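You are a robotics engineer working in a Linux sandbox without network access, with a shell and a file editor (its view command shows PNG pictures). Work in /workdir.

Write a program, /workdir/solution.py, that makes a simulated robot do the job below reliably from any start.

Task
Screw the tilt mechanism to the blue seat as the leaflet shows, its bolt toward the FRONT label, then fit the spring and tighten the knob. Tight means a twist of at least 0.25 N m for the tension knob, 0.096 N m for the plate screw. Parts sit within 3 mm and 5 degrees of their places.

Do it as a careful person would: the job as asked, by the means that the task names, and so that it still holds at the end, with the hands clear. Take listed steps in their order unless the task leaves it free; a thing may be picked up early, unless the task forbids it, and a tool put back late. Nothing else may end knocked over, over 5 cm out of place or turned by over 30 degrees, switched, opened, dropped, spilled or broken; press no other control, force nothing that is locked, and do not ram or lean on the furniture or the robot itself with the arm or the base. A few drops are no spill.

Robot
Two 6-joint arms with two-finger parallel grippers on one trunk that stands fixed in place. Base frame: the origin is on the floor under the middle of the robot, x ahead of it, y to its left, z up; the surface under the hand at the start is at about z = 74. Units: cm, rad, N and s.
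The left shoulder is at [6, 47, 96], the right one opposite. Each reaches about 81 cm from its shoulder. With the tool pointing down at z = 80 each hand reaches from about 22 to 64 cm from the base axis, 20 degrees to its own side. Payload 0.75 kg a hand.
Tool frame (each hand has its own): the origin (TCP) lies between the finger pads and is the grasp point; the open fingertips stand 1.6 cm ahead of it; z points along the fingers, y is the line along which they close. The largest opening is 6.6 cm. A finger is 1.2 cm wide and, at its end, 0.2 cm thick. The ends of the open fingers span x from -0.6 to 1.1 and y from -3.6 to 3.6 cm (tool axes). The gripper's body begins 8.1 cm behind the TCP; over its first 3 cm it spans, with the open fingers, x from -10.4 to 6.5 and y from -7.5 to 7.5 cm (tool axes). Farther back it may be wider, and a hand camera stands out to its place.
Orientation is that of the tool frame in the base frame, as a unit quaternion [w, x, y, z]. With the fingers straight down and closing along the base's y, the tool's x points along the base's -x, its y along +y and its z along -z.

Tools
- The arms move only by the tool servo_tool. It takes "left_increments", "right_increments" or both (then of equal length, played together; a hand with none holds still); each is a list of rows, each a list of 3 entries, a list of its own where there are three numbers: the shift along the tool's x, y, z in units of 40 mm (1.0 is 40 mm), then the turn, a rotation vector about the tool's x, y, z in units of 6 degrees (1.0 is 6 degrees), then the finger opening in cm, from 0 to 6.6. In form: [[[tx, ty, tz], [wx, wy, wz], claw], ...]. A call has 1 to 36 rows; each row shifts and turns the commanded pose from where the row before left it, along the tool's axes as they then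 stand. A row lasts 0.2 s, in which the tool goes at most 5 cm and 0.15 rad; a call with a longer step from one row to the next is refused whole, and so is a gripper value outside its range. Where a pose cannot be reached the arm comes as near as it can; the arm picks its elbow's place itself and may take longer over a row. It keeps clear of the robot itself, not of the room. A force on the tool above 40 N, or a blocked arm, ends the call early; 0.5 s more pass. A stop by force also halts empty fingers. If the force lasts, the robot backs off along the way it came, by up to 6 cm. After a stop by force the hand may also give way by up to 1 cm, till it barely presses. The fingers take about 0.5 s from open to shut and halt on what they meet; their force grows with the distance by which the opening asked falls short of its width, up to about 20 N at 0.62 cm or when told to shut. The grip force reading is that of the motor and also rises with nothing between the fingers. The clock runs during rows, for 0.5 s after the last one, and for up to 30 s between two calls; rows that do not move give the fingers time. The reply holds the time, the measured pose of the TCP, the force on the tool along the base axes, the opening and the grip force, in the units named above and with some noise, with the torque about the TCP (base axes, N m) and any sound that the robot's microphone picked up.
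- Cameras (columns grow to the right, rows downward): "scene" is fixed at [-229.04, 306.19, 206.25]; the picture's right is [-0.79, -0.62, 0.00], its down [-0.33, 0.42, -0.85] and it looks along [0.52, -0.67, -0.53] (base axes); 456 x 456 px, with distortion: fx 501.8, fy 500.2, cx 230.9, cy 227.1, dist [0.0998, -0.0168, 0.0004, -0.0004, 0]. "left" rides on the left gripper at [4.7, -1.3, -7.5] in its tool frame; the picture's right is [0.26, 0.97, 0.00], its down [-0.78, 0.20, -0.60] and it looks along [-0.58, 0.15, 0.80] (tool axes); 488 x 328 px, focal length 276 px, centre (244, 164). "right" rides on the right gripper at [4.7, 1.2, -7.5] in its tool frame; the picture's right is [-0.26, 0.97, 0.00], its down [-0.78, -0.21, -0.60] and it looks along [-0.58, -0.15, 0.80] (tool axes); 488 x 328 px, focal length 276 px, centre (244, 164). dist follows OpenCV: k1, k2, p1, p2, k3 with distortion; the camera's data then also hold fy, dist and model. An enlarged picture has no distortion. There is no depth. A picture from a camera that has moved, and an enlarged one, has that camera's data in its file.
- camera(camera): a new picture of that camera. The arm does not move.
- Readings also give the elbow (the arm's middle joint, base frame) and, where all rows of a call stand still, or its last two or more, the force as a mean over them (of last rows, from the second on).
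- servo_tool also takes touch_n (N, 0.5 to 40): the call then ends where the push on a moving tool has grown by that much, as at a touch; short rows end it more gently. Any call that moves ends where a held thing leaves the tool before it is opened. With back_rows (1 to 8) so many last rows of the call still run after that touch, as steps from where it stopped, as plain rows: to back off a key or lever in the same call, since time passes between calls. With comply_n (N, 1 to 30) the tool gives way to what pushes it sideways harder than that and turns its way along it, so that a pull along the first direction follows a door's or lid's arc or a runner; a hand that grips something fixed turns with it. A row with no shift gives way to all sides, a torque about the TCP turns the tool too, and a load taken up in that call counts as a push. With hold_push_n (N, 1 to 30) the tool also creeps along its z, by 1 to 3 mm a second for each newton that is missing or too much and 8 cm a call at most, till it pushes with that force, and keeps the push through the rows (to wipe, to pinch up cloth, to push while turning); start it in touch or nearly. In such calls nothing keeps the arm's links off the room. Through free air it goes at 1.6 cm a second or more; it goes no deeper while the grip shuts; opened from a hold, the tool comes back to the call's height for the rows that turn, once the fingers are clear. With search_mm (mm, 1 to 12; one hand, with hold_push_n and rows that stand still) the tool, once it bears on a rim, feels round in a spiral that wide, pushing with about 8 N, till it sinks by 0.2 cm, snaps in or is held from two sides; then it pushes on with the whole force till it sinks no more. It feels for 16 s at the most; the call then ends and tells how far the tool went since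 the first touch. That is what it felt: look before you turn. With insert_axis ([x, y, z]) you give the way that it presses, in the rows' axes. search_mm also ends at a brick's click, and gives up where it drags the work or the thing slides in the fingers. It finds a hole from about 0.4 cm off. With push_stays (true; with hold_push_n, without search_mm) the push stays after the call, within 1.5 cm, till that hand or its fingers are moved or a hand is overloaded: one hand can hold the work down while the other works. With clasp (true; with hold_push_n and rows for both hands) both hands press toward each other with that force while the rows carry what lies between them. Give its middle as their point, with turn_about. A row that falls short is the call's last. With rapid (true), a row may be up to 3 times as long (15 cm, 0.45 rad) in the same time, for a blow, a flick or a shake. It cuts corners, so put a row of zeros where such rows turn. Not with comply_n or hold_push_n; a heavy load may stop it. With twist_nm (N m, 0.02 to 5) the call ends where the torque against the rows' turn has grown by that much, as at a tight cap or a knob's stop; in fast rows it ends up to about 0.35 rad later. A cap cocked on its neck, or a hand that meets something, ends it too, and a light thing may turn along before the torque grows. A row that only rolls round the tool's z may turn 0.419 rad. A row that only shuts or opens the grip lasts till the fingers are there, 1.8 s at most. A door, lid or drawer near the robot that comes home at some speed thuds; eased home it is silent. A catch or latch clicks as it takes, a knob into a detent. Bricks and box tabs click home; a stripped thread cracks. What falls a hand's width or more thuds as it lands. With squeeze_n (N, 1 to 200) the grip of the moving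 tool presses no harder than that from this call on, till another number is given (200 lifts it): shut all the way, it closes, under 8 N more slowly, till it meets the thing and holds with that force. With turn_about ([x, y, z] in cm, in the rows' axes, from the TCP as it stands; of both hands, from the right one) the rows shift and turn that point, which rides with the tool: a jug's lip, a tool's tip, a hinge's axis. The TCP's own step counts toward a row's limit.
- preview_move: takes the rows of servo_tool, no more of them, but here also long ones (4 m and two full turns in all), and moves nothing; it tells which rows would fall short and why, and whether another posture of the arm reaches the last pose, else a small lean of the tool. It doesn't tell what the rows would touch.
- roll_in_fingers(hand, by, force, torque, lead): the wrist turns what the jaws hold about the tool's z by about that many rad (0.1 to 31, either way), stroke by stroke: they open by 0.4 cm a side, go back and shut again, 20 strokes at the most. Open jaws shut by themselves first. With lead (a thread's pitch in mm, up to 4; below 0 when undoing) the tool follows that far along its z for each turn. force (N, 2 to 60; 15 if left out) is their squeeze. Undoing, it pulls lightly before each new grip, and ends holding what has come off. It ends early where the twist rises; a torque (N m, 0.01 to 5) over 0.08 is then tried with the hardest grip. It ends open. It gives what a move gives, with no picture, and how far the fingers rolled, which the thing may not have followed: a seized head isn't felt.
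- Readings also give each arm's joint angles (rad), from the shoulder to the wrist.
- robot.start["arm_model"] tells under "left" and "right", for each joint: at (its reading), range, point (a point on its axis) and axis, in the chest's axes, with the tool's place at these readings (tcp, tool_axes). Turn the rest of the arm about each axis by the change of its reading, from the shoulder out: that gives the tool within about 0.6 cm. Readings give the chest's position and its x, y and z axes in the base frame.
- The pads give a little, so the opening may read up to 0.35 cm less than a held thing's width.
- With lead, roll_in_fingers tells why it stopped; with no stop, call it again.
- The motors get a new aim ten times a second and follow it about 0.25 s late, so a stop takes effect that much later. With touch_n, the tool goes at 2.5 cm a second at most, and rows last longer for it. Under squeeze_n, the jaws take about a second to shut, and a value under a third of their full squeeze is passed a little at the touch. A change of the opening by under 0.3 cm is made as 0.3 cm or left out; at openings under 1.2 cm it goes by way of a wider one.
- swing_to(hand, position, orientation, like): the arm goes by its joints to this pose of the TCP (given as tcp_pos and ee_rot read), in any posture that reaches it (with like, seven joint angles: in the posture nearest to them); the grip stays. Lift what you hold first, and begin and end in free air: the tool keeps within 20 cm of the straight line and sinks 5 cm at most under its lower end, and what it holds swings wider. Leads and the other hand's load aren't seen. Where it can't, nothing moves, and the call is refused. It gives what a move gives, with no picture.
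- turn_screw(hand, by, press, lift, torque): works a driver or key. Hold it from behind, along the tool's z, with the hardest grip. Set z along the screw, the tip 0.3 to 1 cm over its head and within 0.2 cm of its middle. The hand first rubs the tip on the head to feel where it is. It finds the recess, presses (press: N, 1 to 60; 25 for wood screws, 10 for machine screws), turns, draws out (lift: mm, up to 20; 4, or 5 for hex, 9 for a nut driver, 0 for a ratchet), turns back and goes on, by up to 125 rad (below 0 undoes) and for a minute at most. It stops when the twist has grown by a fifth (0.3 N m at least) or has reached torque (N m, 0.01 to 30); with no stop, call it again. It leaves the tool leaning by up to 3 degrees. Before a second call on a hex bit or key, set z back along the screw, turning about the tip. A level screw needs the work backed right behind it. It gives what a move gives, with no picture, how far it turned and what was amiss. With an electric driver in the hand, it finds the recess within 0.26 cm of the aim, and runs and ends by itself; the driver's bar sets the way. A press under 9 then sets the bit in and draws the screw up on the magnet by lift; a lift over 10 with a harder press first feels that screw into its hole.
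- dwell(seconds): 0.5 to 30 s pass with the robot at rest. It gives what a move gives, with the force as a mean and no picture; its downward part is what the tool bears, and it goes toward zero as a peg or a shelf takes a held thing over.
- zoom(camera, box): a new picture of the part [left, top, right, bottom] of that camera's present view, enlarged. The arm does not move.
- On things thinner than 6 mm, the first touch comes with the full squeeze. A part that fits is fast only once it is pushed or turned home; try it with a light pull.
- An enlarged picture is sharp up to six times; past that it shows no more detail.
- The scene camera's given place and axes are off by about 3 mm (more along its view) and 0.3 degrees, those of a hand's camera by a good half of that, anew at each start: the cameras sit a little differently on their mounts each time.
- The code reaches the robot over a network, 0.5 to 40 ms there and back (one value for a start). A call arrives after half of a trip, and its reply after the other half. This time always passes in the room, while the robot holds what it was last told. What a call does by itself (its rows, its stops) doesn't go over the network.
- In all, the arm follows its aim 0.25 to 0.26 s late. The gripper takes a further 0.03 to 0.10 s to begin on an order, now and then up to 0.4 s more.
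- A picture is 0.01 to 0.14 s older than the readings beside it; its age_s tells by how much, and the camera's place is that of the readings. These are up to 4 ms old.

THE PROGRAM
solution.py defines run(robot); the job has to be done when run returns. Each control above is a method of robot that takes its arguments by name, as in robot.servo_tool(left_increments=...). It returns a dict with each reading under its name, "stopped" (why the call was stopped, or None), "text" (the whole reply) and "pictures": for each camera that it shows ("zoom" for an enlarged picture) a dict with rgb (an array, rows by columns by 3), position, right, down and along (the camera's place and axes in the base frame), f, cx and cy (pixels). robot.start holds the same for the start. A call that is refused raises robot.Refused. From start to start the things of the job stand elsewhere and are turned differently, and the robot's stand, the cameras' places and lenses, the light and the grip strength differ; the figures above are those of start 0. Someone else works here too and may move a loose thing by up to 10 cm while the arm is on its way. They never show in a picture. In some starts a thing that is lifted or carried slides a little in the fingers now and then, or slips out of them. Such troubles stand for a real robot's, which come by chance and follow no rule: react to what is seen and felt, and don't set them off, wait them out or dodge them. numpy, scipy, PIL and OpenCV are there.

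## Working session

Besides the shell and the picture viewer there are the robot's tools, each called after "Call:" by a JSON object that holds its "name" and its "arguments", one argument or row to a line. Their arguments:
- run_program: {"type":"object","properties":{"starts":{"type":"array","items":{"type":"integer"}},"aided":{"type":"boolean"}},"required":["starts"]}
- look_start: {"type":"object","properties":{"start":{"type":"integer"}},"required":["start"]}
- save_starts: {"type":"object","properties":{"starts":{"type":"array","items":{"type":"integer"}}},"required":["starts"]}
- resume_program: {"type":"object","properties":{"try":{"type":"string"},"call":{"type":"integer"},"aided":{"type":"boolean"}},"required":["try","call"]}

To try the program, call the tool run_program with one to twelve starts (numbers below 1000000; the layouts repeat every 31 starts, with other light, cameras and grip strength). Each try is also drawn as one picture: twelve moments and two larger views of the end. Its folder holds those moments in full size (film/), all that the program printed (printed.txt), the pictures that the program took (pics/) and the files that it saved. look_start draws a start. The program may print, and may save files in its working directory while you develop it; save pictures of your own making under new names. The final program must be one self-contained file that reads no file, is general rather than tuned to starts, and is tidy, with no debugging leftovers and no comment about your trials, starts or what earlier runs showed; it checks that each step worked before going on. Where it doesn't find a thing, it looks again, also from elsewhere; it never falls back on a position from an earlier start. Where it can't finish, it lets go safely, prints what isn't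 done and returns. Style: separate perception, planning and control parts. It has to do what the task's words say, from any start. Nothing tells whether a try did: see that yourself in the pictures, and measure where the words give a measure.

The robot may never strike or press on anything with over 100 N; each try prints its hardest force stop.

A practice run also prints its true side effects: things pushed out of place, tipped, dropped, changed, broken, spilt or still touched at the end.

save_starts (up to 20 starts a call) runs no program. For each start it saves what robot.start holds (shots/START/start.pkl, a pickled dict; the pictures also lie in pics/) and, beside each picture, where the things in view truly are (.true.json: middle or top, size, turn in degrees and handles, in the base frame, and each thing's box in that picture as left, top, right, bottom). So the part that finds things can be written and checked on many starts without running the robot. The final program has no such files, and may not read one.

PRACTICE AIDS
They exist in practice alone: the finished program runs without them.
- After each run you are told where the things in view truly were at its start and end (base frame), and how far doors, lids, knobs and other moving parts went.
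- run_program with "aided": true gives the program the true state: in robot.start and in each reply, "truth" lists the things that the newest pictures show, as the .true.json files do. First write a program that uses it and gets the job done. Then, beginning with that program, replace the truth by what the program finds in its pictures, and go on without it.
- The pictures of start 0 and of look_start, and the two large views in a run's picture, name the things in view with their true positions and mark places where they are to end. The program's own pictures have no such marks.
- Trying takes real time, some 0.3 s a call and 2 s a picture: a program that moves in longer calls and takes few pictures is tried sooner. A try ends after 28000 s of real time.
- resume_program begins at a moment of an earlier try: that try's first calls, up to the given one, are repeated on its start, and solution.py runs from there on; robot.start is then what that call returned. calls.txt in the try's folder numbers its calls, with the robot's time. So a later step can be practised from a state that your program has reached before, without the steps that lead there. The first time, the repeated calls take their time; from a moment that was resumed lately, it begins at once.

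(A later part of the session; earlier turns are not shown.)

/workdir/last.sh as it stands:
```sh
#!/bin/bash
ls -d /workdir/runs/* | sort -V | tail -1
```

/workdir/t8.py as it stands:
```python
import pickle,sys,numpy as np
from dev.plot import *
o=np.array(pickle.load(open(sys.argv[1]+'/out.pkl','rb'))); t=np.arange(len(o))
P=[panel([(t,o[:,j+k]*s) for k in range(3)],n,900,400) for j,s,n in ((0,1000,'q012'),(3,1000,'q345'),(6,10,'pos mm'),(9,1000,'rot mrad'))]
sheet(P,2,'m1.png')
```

Call:
{"name": "resume_program", "arguments": {
  "try": "runs/016_start8",
  "call": 82,
  "aided": true
}}

```text
start 8: the program ran to its end; ended at 189 s after 114 calls; force stops 0; side effects: ty drivers power is still touched; picture: runs/024_start8/film.png
truly, at the start (base frame, cm): blue typist seat middle [41.3, -1.5, 76.9], turned -93.0 degrees; tilt mechanism middle [46.1, 38.0, 78.9], turned -72.0 degrees; tension spring middle [37.7, -23.9, 76.0], turned -92.0 degrees; tension knob middle [37.1, -34.1, 76.4], turned 41.0 degrees; electric cross screwdriver middle [46.6, -41.3, 89.9], turned -93.0 degrees; way bar (green end pushed in: it drives in; red: o middle [46.1, -41.2, 84.8], slid to 0.5 (shut -0.5, open 0.5); cross screwdriver middle [47.0, -32.9, 84.1], turned -93.0 degrees; tool block middle [46.9, -37.0, 77.5], turned -93.0 degrees; screw block middle [26.6, -33.6, 75.0], turned -78.0 degrees; leaflet middle [77.0, 3.8, 87.3], turned -94.0 degrees
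truly, at the end (base frame, cm): blue typist seat middle [41.3, -1.5, 76.9], turned -93.0 degrees; tilt mechanism middle [46.7, -1.9, 84.7], turned -93.0 degrees; tension spring middle [37.7, -23.9, 76.0], turned -92.0 degrees; tension knob middle [37.1, -34.1, 76.4], turned 41.0 degrees; plate screw middle [25.6, -28.4, 76.2], turned -78.0 degrees; plate screw middle [26.3, -31.8, 76.2], turned -78.0 degrees; plate screw middle [27.0, -35.3, 76.2], turned -78.0 degrees; plate screw middle [27.7, -38.7, 76.2], turned -78.0 degrees; electric cross screwdriver middle [29.5, -18.2, 100.9], turned -19.0 degrees; way bar (green end pushed in: it drives in; red: o middle [29.4, -18.7, 95.9], slid to 0.5 (shut -0.5, open 0.5); electric cross screwdriver shaft middle [29.5, -18.3, 90.5], turned to -0.7 degrees (shut 0.0, open 360.0); cross screwdriver middle [47.1, -32.7, 84.1], turned -98.0 degrees; screw block middle [26.6, -33.6, 75.0], turned -78.0 degrees; tool block middle [46.7, -37.1, 77.5], turned -93.0 degrees; leaflet middle [77.0, 3.8, 87.3], turned -94.0 degrees
truly, parts that move: way bar (green end pushed in: it drives in; red: o slides from -5 (shut) to 5 (open) mm: 5 at the start, 5 to 5 on the way, 5 at the end; electric cross screwdriver shaft turns from 0 (shut) to 360 (open) degrees: -0.7 at the start, -0.7 to -0.7 on the way, -0.7 at the end
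[ 0.613 -0.368  2.356 -1.931 -0.522  1.621]
t: 188.7
left_tcp_pos: [34.29, 0.08, 95.31]
left_ee_rot: [0.238, 0.769, 0.506, -0.31]
left_force: [0.5, 1.1, -0.3]
left_torque: [-0.02, 0.02, 0.01]
left_finger_gap: 6.59
left_gripper_force: 0.1
left_joint angles: [0.791, 0.473, 0.0, 1.468, -2.262, -0.995, 1.527]
left_elbow: [19.3, 33.51, 119.98]
right_tcp_pos: [30.34, -18.37, 102.53]
right_ee_rot: [0.408, -0.505, 0.712, 0.267]
right_force: [1.3, -0.4, -1.1]
right_torque: [-0.03, -0.04, 0.07]
right_finger_gap: 4.16
right_gripper_force: 21.5
right_joint angles: [0.614, -0.353, 0.0, 2.379, -1.901, -0.517, 1.574]
right_elbow: [2.1, -49.8, 126.19]
chest position: [-0.01, -0.01, 96.0]
chest axes: [[1.0, 0.0, 0.0], [0.0, 1.0, 0.0], [0.0, 0.0, 1.0]]
head pan, tilt: [0.185, 1.026]
```

```bash
cd /workdir && python t8.py $(./last.sh)
```

```text
(no output)
```

View /workdir/m1.png

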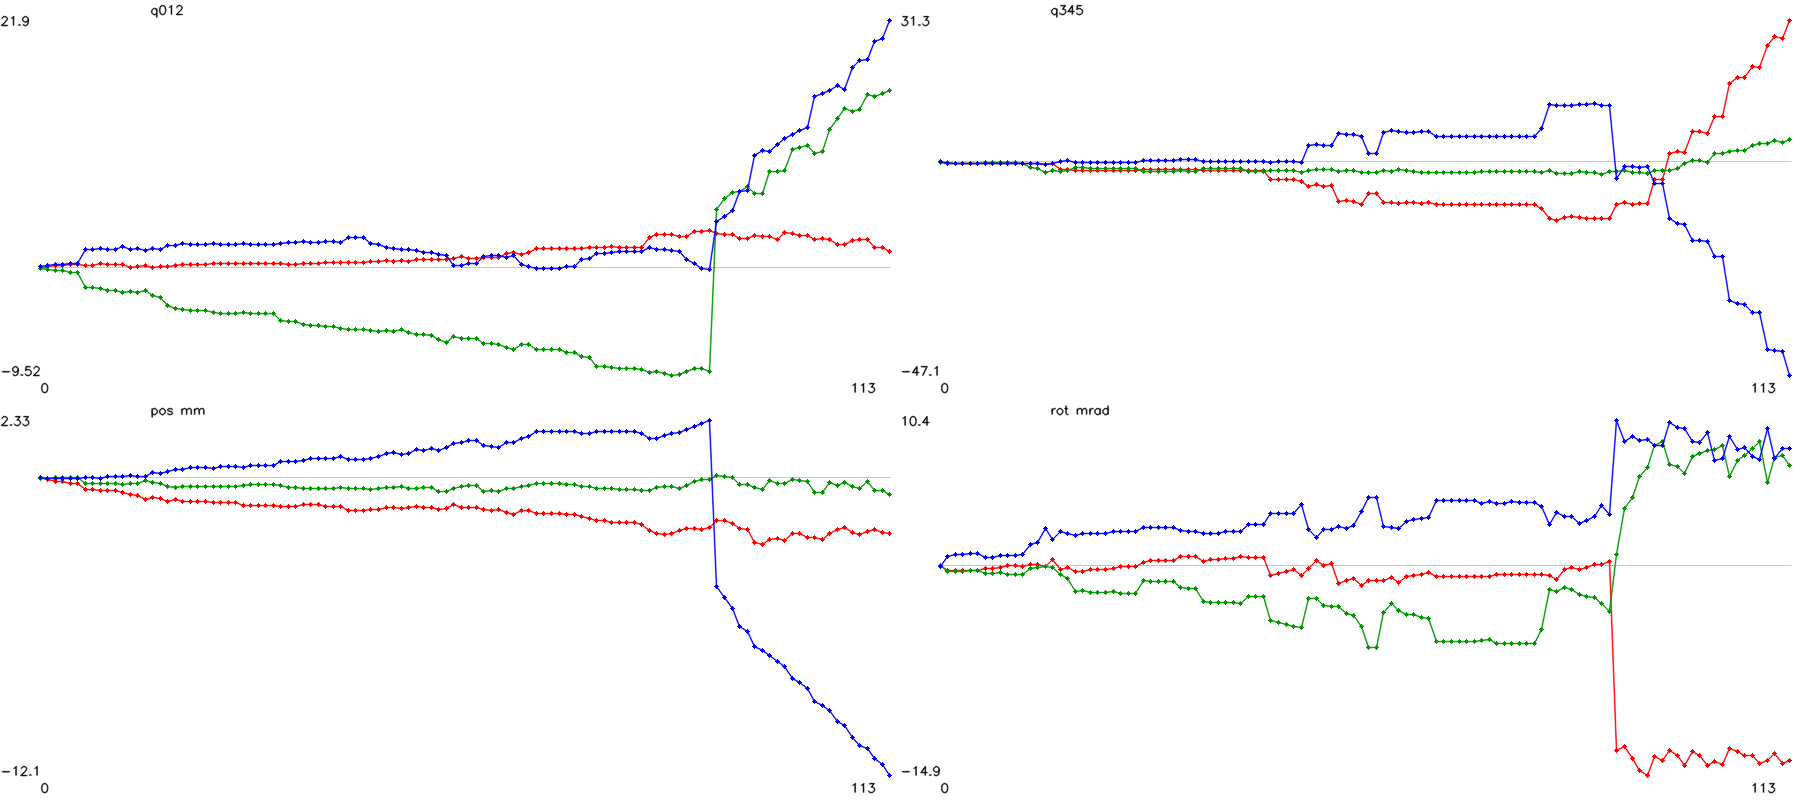

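```bash
cd /workdir; ls; ls src dev runs; cat mk.sh; cat src/10_geometry.py
```

```text
dev
last.sh
m1.png
m2.png
mk.sh
mm.py
mont.py
o.txt
pics
runs
shots
solution.py
src
start0
t1.py
t2.py
t3.py
t4.py
t5.py
t6.py
t7.py
t8.py
tab.py
tab2.py
dev:
an.py
e1.py
e10.py
e11.py
e12.py
e2.py
e3.py
e4.py
e5.py
e6.py
e7.py
e8.py
e9.py
kin.py
off.py
plot.py
rec.py
xlib.py

runs:
002_start1
004_start0
005_start0
006_start4
006_start8
007_start4
008_start4
009_start4
010_start4
011_start4
012_start4
013_start4
014_start4
014_start8
015_start4
015_start8
016_start8
017_start8
018_start8
019_start8
020_start8
021_start8
022_start8
023_start8
024_start8

src:
10_geometry.py
50_control.py
#!/bin/bash
cd /workdir; cat src/10_geometry.py src/50_control.py dev/rec.py "$@" > solution.py
import math

import cv2
import numpy as np
from scipy.optimize import least_squares
from scipy.spatial.transform import Rotation

# ======================================================================================
# Geometry and arm kinematics (cm, rad)
# ======================================================================================

UP = np.array([0.0, 0.0, 1.0])
DOWN = np.diag([-1.0, 1.0, -1.0])
deg = math.radians


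class Failure(Exception):
    """A step could not be done."""


def rot_x(a):
    c, s = math.cos(a), math.sin(a)
    return np.array([[1.0, 0, 0], [0, c, -s], [0, s, c]])


def rot_y(a):
    c, s = math.cos(a), math.sin(a)
    return np.array([[c, 0, s], [0, 1.0, 0], [-s, 0, c]])


def rot_z(a):
    c, s = math.cos(a), math.sin(a)
    return np.array([[c, -s, 0], [s, c, 0], [0, 0, 1.0]])


def exp_rot(v):
    return cv2.Rodrigues(np.asarray(v, float).reshape(3, 1))[0]


def log_rot(R):
    return Rotation.from_matrix(R).as_rotvec()


def nearest_rotation(M):
    u, _, vt = np.linalg.svd(M)
    return u @ vt


def unit(v):
    return np.asarray(v, float) / np.linalg.norm(v)


def norm(v):
    return float(np.linalg.norm(v))


def wrap(a, period=2 * math.pi):
    return (a + period / 2) % period - period / 2


def turn_between(a, b):
    """The shortest rotation that takes direction a to direction b."""
    a, b = unit(a), unit(b)
    axis = np.cross(a, b)
    return exp_rot(axis / max(norm(axis), 1e-12) * math.atan2(norm(axis), a @ b))


class Pose:
    """A rigid placement: x -> R x + p."""

    def __init__(self, p=(0.0, 0.0, 0.0), R=None):
        self.p = np.array(p, float)
        self.R = np.eye(3) if R is None else np.array(R, float)

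    def __call__(self, points):
        return np.asarray(points, float) @ self.R.T + self.p

    def __matmul__(self, other):
        return Pose(self(other.p), self.R @ other.R)

    def inverse(self):
        return Pose(-self.R.T @ self.p, self.R.T)

    def shifted(self, offset):
        return Pose(self.p + np.asarray(offset, float), self.R)

    def nudged(self, v):
        """Shifted by v[:3] and turned about its own origin by the rotation vector v[3:]."""
        return Pose(self.p + v[:3], exp_rot(v[3:6]) @ self.R)

    def turned_about(self, point, R):
        return Pose(point + R @ (self.p - point), R @ self.R)

    def toward(self, other, share):
        return self.nudged(np.r_[other.p - self.p, log_rot(other.R @ self.R.T)] * share)

    @property
    def yaw(self):
        return math.atan2(self.R[1, 0], self.R[0, 0])


def leaning(azimuth, lean, roll=0.0):
    """A tool orientation: leaned from straight down toward an azimuth, then rolled about its z."""
    return rot_z(azimuth) @ rot_y(-lean) @ DOWN @ rot_z(roll)


class Arm:
    """One arm. Joint vectors are motor readings; the calibration maps them to true poses."""

    LOW = np.array([-3.054, -1.815, 0.035, -3.054, -1.833, -3.054])
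    HIGH = np.array([3.054, 1.222, 3.107, 3.054, 2.199, 3.054])
    # Spread of the calibration: joint zeros, shift and tilt of the base, shift and turn of the camera.
    SPREAD = np.array([0.015, 0.01, 0.01, 0.03, 0.03, 0.05] + [0.08] * 3 + [0.005] * 2 + [0.2] * 3 + [0.003] * 3)

    def __init__(self, name, start):
        model = start["arm_model"][name]
        points = np.array(model["point"])
        self.name = name
        self.side = 1.0 if name == "right" else -1.0
        self.shoulder = np.round(points[1] + start["chest position"], 1)
        self.upper = np.array([5.96, 0.0, 30.0])
        self.fore = 30.0
        self.hand = 19.97
        s = self.side
        self.nominal_mount = Pose([4.714, 1.25 * s, -7.51], nearest_rotation(
            [[-0.2563 * s, -0.7760, -0.5764], [0.9666, -0.2057 * s, -0.1529 * s], [0.0, -0.5963, 0.8028]]))
        self.calibrate(np.zeros(len(self.SPREAD)))

    def calibrate(self, values):
        self.values = np.array(values)
        self.zero = self.values[:6]
        tilt = exp_rot([values[9], values[10], 0.0])
        self.base = Pose(self.shoulder + values[6:9] - tilt @ self.shoulder, tilt)
        self.mount = self.nominal_mount.nudged(self.values[11:17])

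    def chain(self, q):
        """Nominal tool pose, a point on each joint's axis, and the axes."""
        s = self.side
        R1 = rot_z(s * q[0])
        R2 = R1 @ rot_y(q[1])
        R3 = R2 @ rot_y(q[2])
        R4 = R3 @ rot_z(s * q[3])
        R5 = R4 @ rot_y(q[4])
        R6 = R5 @ rot_z(s * q[5])
        elbow = self.shoulder + R2 @ self.upper
        wrist = elbow + R3[:, 2] * self.fore
        points = np.array([self.shoulder, self.shoulder, elbow, wrist, wrist, wrist])
        axes = np.array([s * UP, R1[:, 1], R1[:, 1], s * R3[:, 2], R4[:, 1], s * R5[:, 2]])
        return Pose(wrist + R6[:, 2] * self.hand, R6), points, axes

    def tool(self, q):
        return self.base @ self.chain(q + self.zero)[0]

    def camera(self, q):
        return self.tool(q) @ self.mount

    def jacobian(self, q, point=(0.0, 0.0, 0.0)):
        pose, points, axes = self.chain(q)
        return np.vstack([np.cross(axes, pose(point) - points).T, axes.T])

    def joints_of(self, reply):
        """The joint readings, sharpened by the finer reading of the tool's pose."""
        q = np.delete(np.array(reply[self.name + "_joint angles"], float), 2)
        w, x, y, z = reply[self.name + "_ee_rot"]
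        pose, J = self.chain(q)[0], self.jacobian(q)
        turn = log_rot(Rotation.from_quat([x, y, z, w]).as_matrix() @ pose.R.T)
        A = np.vstack([J[:3] / 0.012, J[3:] / 0.0008, np.eye(6) / 0.0006])
        b = np.r_[(reply[self.name + "_tcp_pos"] - pose.p) / 0.012, turn / 0.0008, np.zeros(6)]
        return q + np.linalg.lstsq(A, b, rcond=None)[0]

    def postures(self, pose, margin=0.05):
        """The elbow-up joint vectors that put the tool at a true pose."""
        pose = self.base.inverse() @ pose
        d = pose.p - pose.R[:, 2] * self.hand - self.shoulder
        length, offset = norm(self.upper), math.atan2(self.upper[0], self.upper[2])
        c = (d @ d - length ** 2 - self.fore ** 2) / (2 * length * self.fore)
        if abs(c) >= 1:
            return []
        bend, pan = math.acos(c), math.atan2(d[1], d[0])
        lift = (math.atan2(math.hypot(d[0], d[1]), d[2]) - offset
                - math.atan2(self.fore * math.sin(bend), length + self.fore * c))
        M = (rot_z(pan) @ rot_y(lift + bend + offset)).T @ pose.R
        found = []
        for k in (1.0, -1.0):
            q = np.array([self.side * pan, lift, bend + offset,
                          self.side * math.atan2(k * M[1, 2], k * M[0, 2]),
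                          k * math.acos(min(1.0, max(-1.0, M[2, 2]))),
                          self.side * math.atan2(k * M[2, 1], -k * M[2, 0])])
            if (q > self.LOW + margin).all() and (q < self.HIGH - margin).all():
                found.append(q - self.zero)
        return found

    def solve(self, pose, near, margin=0.05):
        """The posture for a pose that lies nearest to another one, or None."""
        return min(self.postures(pose, margin), key=lambda q: norm(q - near), default=None)
```

```bash
cd /workdir; cat src/50_control.py; cat dev/rec.py; cat dev/e12.py
```

```text
# ======================================================================================
# Control
# ======================================================================================

class Link:
    """The connection to the robot; keeps the newest readings."""

    def __init__(self, robot):
        self.robot = robot
        self.reading = robot.start

    def call(self, tool, **arguments):
        reply = getattr(self.robot, tool)(**arguments)
        if "left_tcp_pos" in reply:
            self.reading = reply
        return reply


class Hand:
    """Moves one arm along joint paths, making up for the friction of its joints."""

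    SLACK = np.array([0.002, 0.013, 0.005, 0.003, 0.003, 0.002])   # half the joints' dead band
    OPEN = 6.6

    def __init__(self, link, name):
        self.link = link
        self.name = name
        self.arm = Arm(name, link.robot.start)
        self.opening = self.gap
        self.lead = np.zeros(6)

    @property
    def q(self):
        return self.arm.joints_of(self.link.reading)

    @property
    def pose(self):
        return self.arm.tool(self.q)

    @property
    def gap(self):
        return self.link.reading[self.name + "_finger_gap"]

    @property
    def force(self):
        return np.array(self.link.reading[self.name + "_force"])

    def rows_for(self, path, rest=0):
        """Servo rows that lead through the joint vectors of a path, the first being the present one."""
        commands = [path[0] + self.lead]
        for before, after in zip(path, path[1:]):
            self.lead = np.clip(self.lead + 12 * (after - before), -self.SLACK, self.SLACK)
            commands.append(after + self.lead)
        poses = [self.arm.chain(q)[0] for q in commands]
        rows = []
        for a, b in zip(poses, poses[1:]):
            parts = max(1, math.ceil(norm(b.p - a.p) / 4.8), math.ceil(norm(log_rot(a.R.T @ b.R)) / 0.145))
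            for i in range(parts):
                step = a.toward(b, i / parts).inverse() @ a.toward(b, (i + 1) / parts)
                rows.append([(step.p / 4).tolist(), (log_rot(step.R) / deg(6)).tolist(), self.opening])
        return rows + [[[0, 0, 0], [0, 0, 0], self.opening]] * rest

    def play(self, rows, **options):
        for i in range(0, len(rows), 36):
            reply = self.link.call("servo_tool", **{self.name + "_increments": rows[i:i + 36]}, **options)
            if reply["stopped"]:
                break
        return reply

    def follow(self, path, rest=0, **options):
        return self.play(self.rows_for(path, rest), **options)

    def line_path(self, goal, step=2.0, start=None):
        """Joint vectors along a straight line to a true pose; None if a part of it is out of reach."""
        path = [self.q if start is None else start]
        begin = self.arm.tool(path[0])
        count = max(1, math.ceil(max(norm(goal.p - begin.p), 25 * norm(log_rot(goal.R @ begin.R.T))) / step))
        for i in range(1, count + 1):
            q = self.arm.solve(begin.toward(goal, i / count), path[-1], 0.0)
            if q is None or np.abs(q - path[-1]).max() > 1.0:
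                return None
            path.append(q)
        return path

    def line(self, goal, step=2.0, rest=0, **options):
        path = self.line_path(goal, step)
        if path is None:
            raise Failure(f"the {self.name} hand cannot reach {goal.p.round(1)} in a straight line")
        return self.follow(path, rest, **options)

    def joint_path(self, corners, step=3.5):
        """Joint vectors along straight joint-space legs, easing in and out."""
        fine = [corners[0]]
        for a, b in zip(corners, corners[1:]):
            fine += list(np.linspace(a, b, 2 + int(np.abs(b - a).max() / 0.05))[1:])
        poses = [self.arm.chain(q)[0] for q in fine]
        length = np.cumsum([0.0] + [max(norm(b.p - a.p), 28 * norm(log_rot(a.R.T @ b.R)), 14 * np.abs(v - u).max())
                                    for a, b, u, v in zip(poses, poses[1:], fine, fine[1:])])
        count = math.ceil(length[-1] / step) + 2
        pace = np.minimum(1.0, np.minimum(np.arange(count) + 0.5, count - 0.5 - np.arange(count)) / 2)
        marks = np.r_[0.0, np.cumsum(pace)] / pace.sum() * length[-1]
        return list(np.array([np.interp(marks, length, column) for column in np.array(fine).T]).T)

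    def settle(self, goal, point=(0.0, 0.0, 0.0), within=0.06, weights=(1.0, 1.0, 1.0), turn=0.01, tries=10):
        """Creeps until a point of the tool lies where the goal pose has it. Returns the miss."""
        lever = within / turn
        for attempt in range(tries + 1):
            q = self.q
            pose = self.arm.tool(q)
            shift, twist = (goal(point) - pose(point)) * weights, log_rot(goal.R @ pose.R.T)
            if attempt == tries or (norm(shift) < within and norm(twist) < turn):
                return norm(shift)
            J = self.arm.jacobian(q, point) * np.r_[weights, [lever] * 3][:, None]
            error = np.r_[shift, twist * lever]
            change = self._cheapest_change(J, error, within)
            lead = np.where(np.abs(change) > 1e-5, np.sign(change) * self.SLACK, self.lead)
            command, self.lead = q + self.lead, lead
            a, b = self.arm.chain(command)[0], self.arm.chain(q + 0.9 * change + lead)[0]
            step = a.inverse() @ b
            parts = 1 + int(max(norm(step.p) / 1.5, norm(log_rot(step.R)) / 0.06))
            self.play([[(step.p / 4 / parts).tolist(), (log_rot(step.R) / deg(6) / parts).tolist(), self.opening]] * parts
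                      + [[[0, 0, 0], [0, 0, 0], self.opening]])

    def _cheapest_change(self, J, error, within):
        """A joint change that removes an error, leaving out joints that would have to reverse for little."""
        best = None
        for mask in range(64):
            used = np.array([(mask >> j) & 1 for j in range(6)], bool)
            A = J * used
            change = np.linalg.solve(A.T @ A + np.eye(6) * 4.0, A.T @ error)
            reverses = used & (change * self.lead <= 0)
            doubt = np.linalg.norm(J, axis=0) * (0.0007 * used + 0.15 * self.SLACK * reverses)
            cost = norm(error - A @ change) ** 2 + doubt @ doubt + (norm(error) < within) * 0
            if used.any() and (best is None or cost < best[0]):
                best = cost, change
        return best[1]

    def grip(self, opening, rest=3, **options):
        self.opening = opening
        self.play([[[0, 0, 0], [0, 0, 0], opening]] * rest, **options)
        return self.gap

import pickle
np.set_printoptions(precision=3, suppress=True, linewidth=170)
class Rec:
    """dev only: records all calls"""
    def __init__(s, robot):
        s._r = robot; s.start = robot.start; s.Refused = robot.Refused; s.log = [('start', {}, robot.start)]
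    def __getattr__(s, name):
        def f(**kw):
            o = getattr(s._r, name)(**kw); s.log.append((name, kw, o)); return o
        return f
    def save(s): pickle.dump(s.log, open('log.pkl', 'wb'))
CAL = {4: dict(left=np.r_[np.radians([0.862,-0.005,-0.557,-2.523,-0.416,-1.077]),0,0,0,np.radians([0.149,0.322]),0.069,0.054,0.067,0,0,0],
               right=np.r_[np.radians([0.546,0.281,-0.192,-1.389,-0.994,-0.122]),0,0,0,np.radians([0.04,-0.211]),0.134,0.135,0.04,0,0,0])}
def notes(o): return [l for l in o['text'].split('\n') if not any(l.startswith(k) for k in ('t:','left_','right_','chest','head pan','left joints','right joints'))]
def say(rb,H,tag=''):
    o=H.link.reading; P=H.pose
    print('#%d'%(len(rb.log)-1),tag,H.name,P.p.round(2),'z',P.R[:,2].round(3),'F',o[H.name+'_force'],o.get(H.name+'_mean force',''),'T',o[H.name+'_torque'],'gap',H.gap,o[H.name+'_gripper_force'],o['stopped'] or '',notes(o) or '')
def jgo(H,pose,step=3.5,rest=1):
    q=H.arm.solve(pose,H.q); assert q is not None, pose.p
    return H.follow(H.joint_path([H.q,q],step),rest)
def viewpose(H,target,R,dist):
    m=H.arm.mount; return Pose(np.array(target,float)-R@m.R[:,2]*dist-R@m.p,R)
def zoomat(H,P,z):
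    c=H.arm.camera(H.q).inverse()(P); u=c[:2]/c[2]*275.5+[244,164]; w,h=488/z,328/z
    l=min(max(u[0]-w/2,0),488-w); t=min(max(u[1]-h/2,0),328-h)
    return H.link.call('zoom',camera=H.name,box=[float(l),float(t),float(l+w),float(t+h)])
def truth(o,name): return [t for t in o['truth'] if t['name']==name]
CAL[4]={'left': [0.01401, -0.00215, -0.00964, -0.04375, -0.00688, -0.02042, -0.00768, -0.11561, -0.05139, 0.00386, 0.00635, 0.0669, 0.04458, 0.06517, -0.00172, 0.00097, 1e-05], 'right': [0.00781, 0.00171, -0.00201, -0.02454, -0.01719, -0.00305, -0.00291, 0.1145, -0.04471, -0.00158, -0.00147, 0.16434, 0.15966, 0.01816, -0.00291, -0.00055, -0.00013]}
CAL[8]={'left': [-0.00342, 0.00643, 0.00664, -0.00038, -0.01755, 0.06659, -0.00189, 0.03259, 0.06862, -0.0007, -0.0085, -0.04134, -0.15075, 0.11043, -0.00192, 0.0006, -7e-05], 'right': [-0.00108, 0.00014, 0.00035, 0.01371, -0.02479, 0.0022, -0.00523, -0.03483, -0.03796, 0.00101, -0.00035, 0.22588, 0.05596, -0.46636, 0.00058, 0.00087, 1e-05]}
def setup(robot,s=4):
    rb=Rec(robot); link=Link(rb); L,R=Hand(link,'left'),Hand(link,'right')
    L.arm.calibrate(CAL[s]['left']); R.arm.calibrate(CAL[s]['right'])
    return rb,link,L,R
def tr(o,*names):
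    for t in o.get('truth',[]):
        if any(n in t['name'] for n in names): print('   ',{k:v for k,v in t.items() if k not in('box','size')})
def which(robot):
    s=truth(robot.start,'blue typist seat')[0]['centre']
    return 4 if abs(s[0]-45.4)<0.2 else 8
def mech_true(o):
    t=truth(o,'tilt mechanism')[0]; R=rot_z(deg(t['yaw'])); c=np.array(t['centre'])
    return Pose(c-R@[0,5.3,4.9]+[0.3,0,0],R)
def seat_true(o):
    s=truth(o,'blue typist seat')[0]
    return Pose([s['centre'][0]+0.3,s['centre'][1],79.8],rot_z(deg(s['yaw'])))
def notes(o): return [l[:150] for l in o['text'].split('\n') if not any(l.startswith(k) for k in ('t:','left_','right_','chest','head pan','left joints','right joints','stops so far','stopped in'))]
def tr(o,*names):
    for t in o.get('truth',[]):
        if any(n in t['name'] for n in names): print('     ',t['name'][:22],t['centre'],'yaw',t.get('yaw'),'tilt',t.get('tilt'),t.get('now',''))
def tipgo(H,tip,P,az,lean=60):
    R=leaning(deg(az),deg(lean)); return Pose(np.array(P)-R@tip,R)
def sayt(rb,H,tip,tag=''):
    o=H.link.reading; P=H.pose
    print('#%d'%(len(rb.log)-1),'t%.1f'%o['t'],tag,'tip',P(tip).round(2),'F',o.get(H.name+'_mean force',o[H.name+'_force']),'T',o[H.name+'_torque'],'gap',H.gap,o['stopped'] or '',notes(o) or '')
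STIFF=np.array([70,270,200,55,150,30.])*100
def strain(H,point,F): return H.arm.jacobian(H.q,point)[:3].T@np.array(F,float)/STIFF
def push(H,point,f,n=3,rest=3):
    q=H.q; s=strain(H,point,[0,0,-f]); return H.follow([q+s*i/n for i in range(n+1)],rest)
def fz(H): return H.link.reading.get(H.name+'_mean force',H.link.reading[H.name+'_force'])[2]
def run(robot):
    rb,link,L,R=setup(robot,8); R.opening=0
    out=[]; Z=[[0,0,0],[0,0,0],0]
    q0=R.q; P0=R.arm.chain(q0)[0]
    def note(): 
        P=R.arm.chain(R.q)[0]; out.append(np.r_[R.q-q0,P.p-P0.p,log_rot(P.R@P0.R.T)])
    try:
        print(q0)
        for s in (1e-6,1e-4,1e-3,3e-3,1e-2):
            for k in range(14):
                R.play([[[s*(-1)**k,0,0],[0,0,0],0]]); note()
        for s in (1e-4,1e-2):
            for k in range(10):
                R.play([[[0,0,0],[0,s*(-1)**k,0],0]]); note()
        p=P0.p.tolist(); o=np.roll(Rotation.from_matrix(P0.R).as_quat(),1).tolist()
        for k in range(24):
            r=link.call('swing_to',hand='right',position=(P0.p+[0,0,-0.03*k]).tolist(),orientation=o); note()
        print(r['text'])
    finally:
        rb.save(); pickle.dump(out,open('out.pkl','wb'))
```

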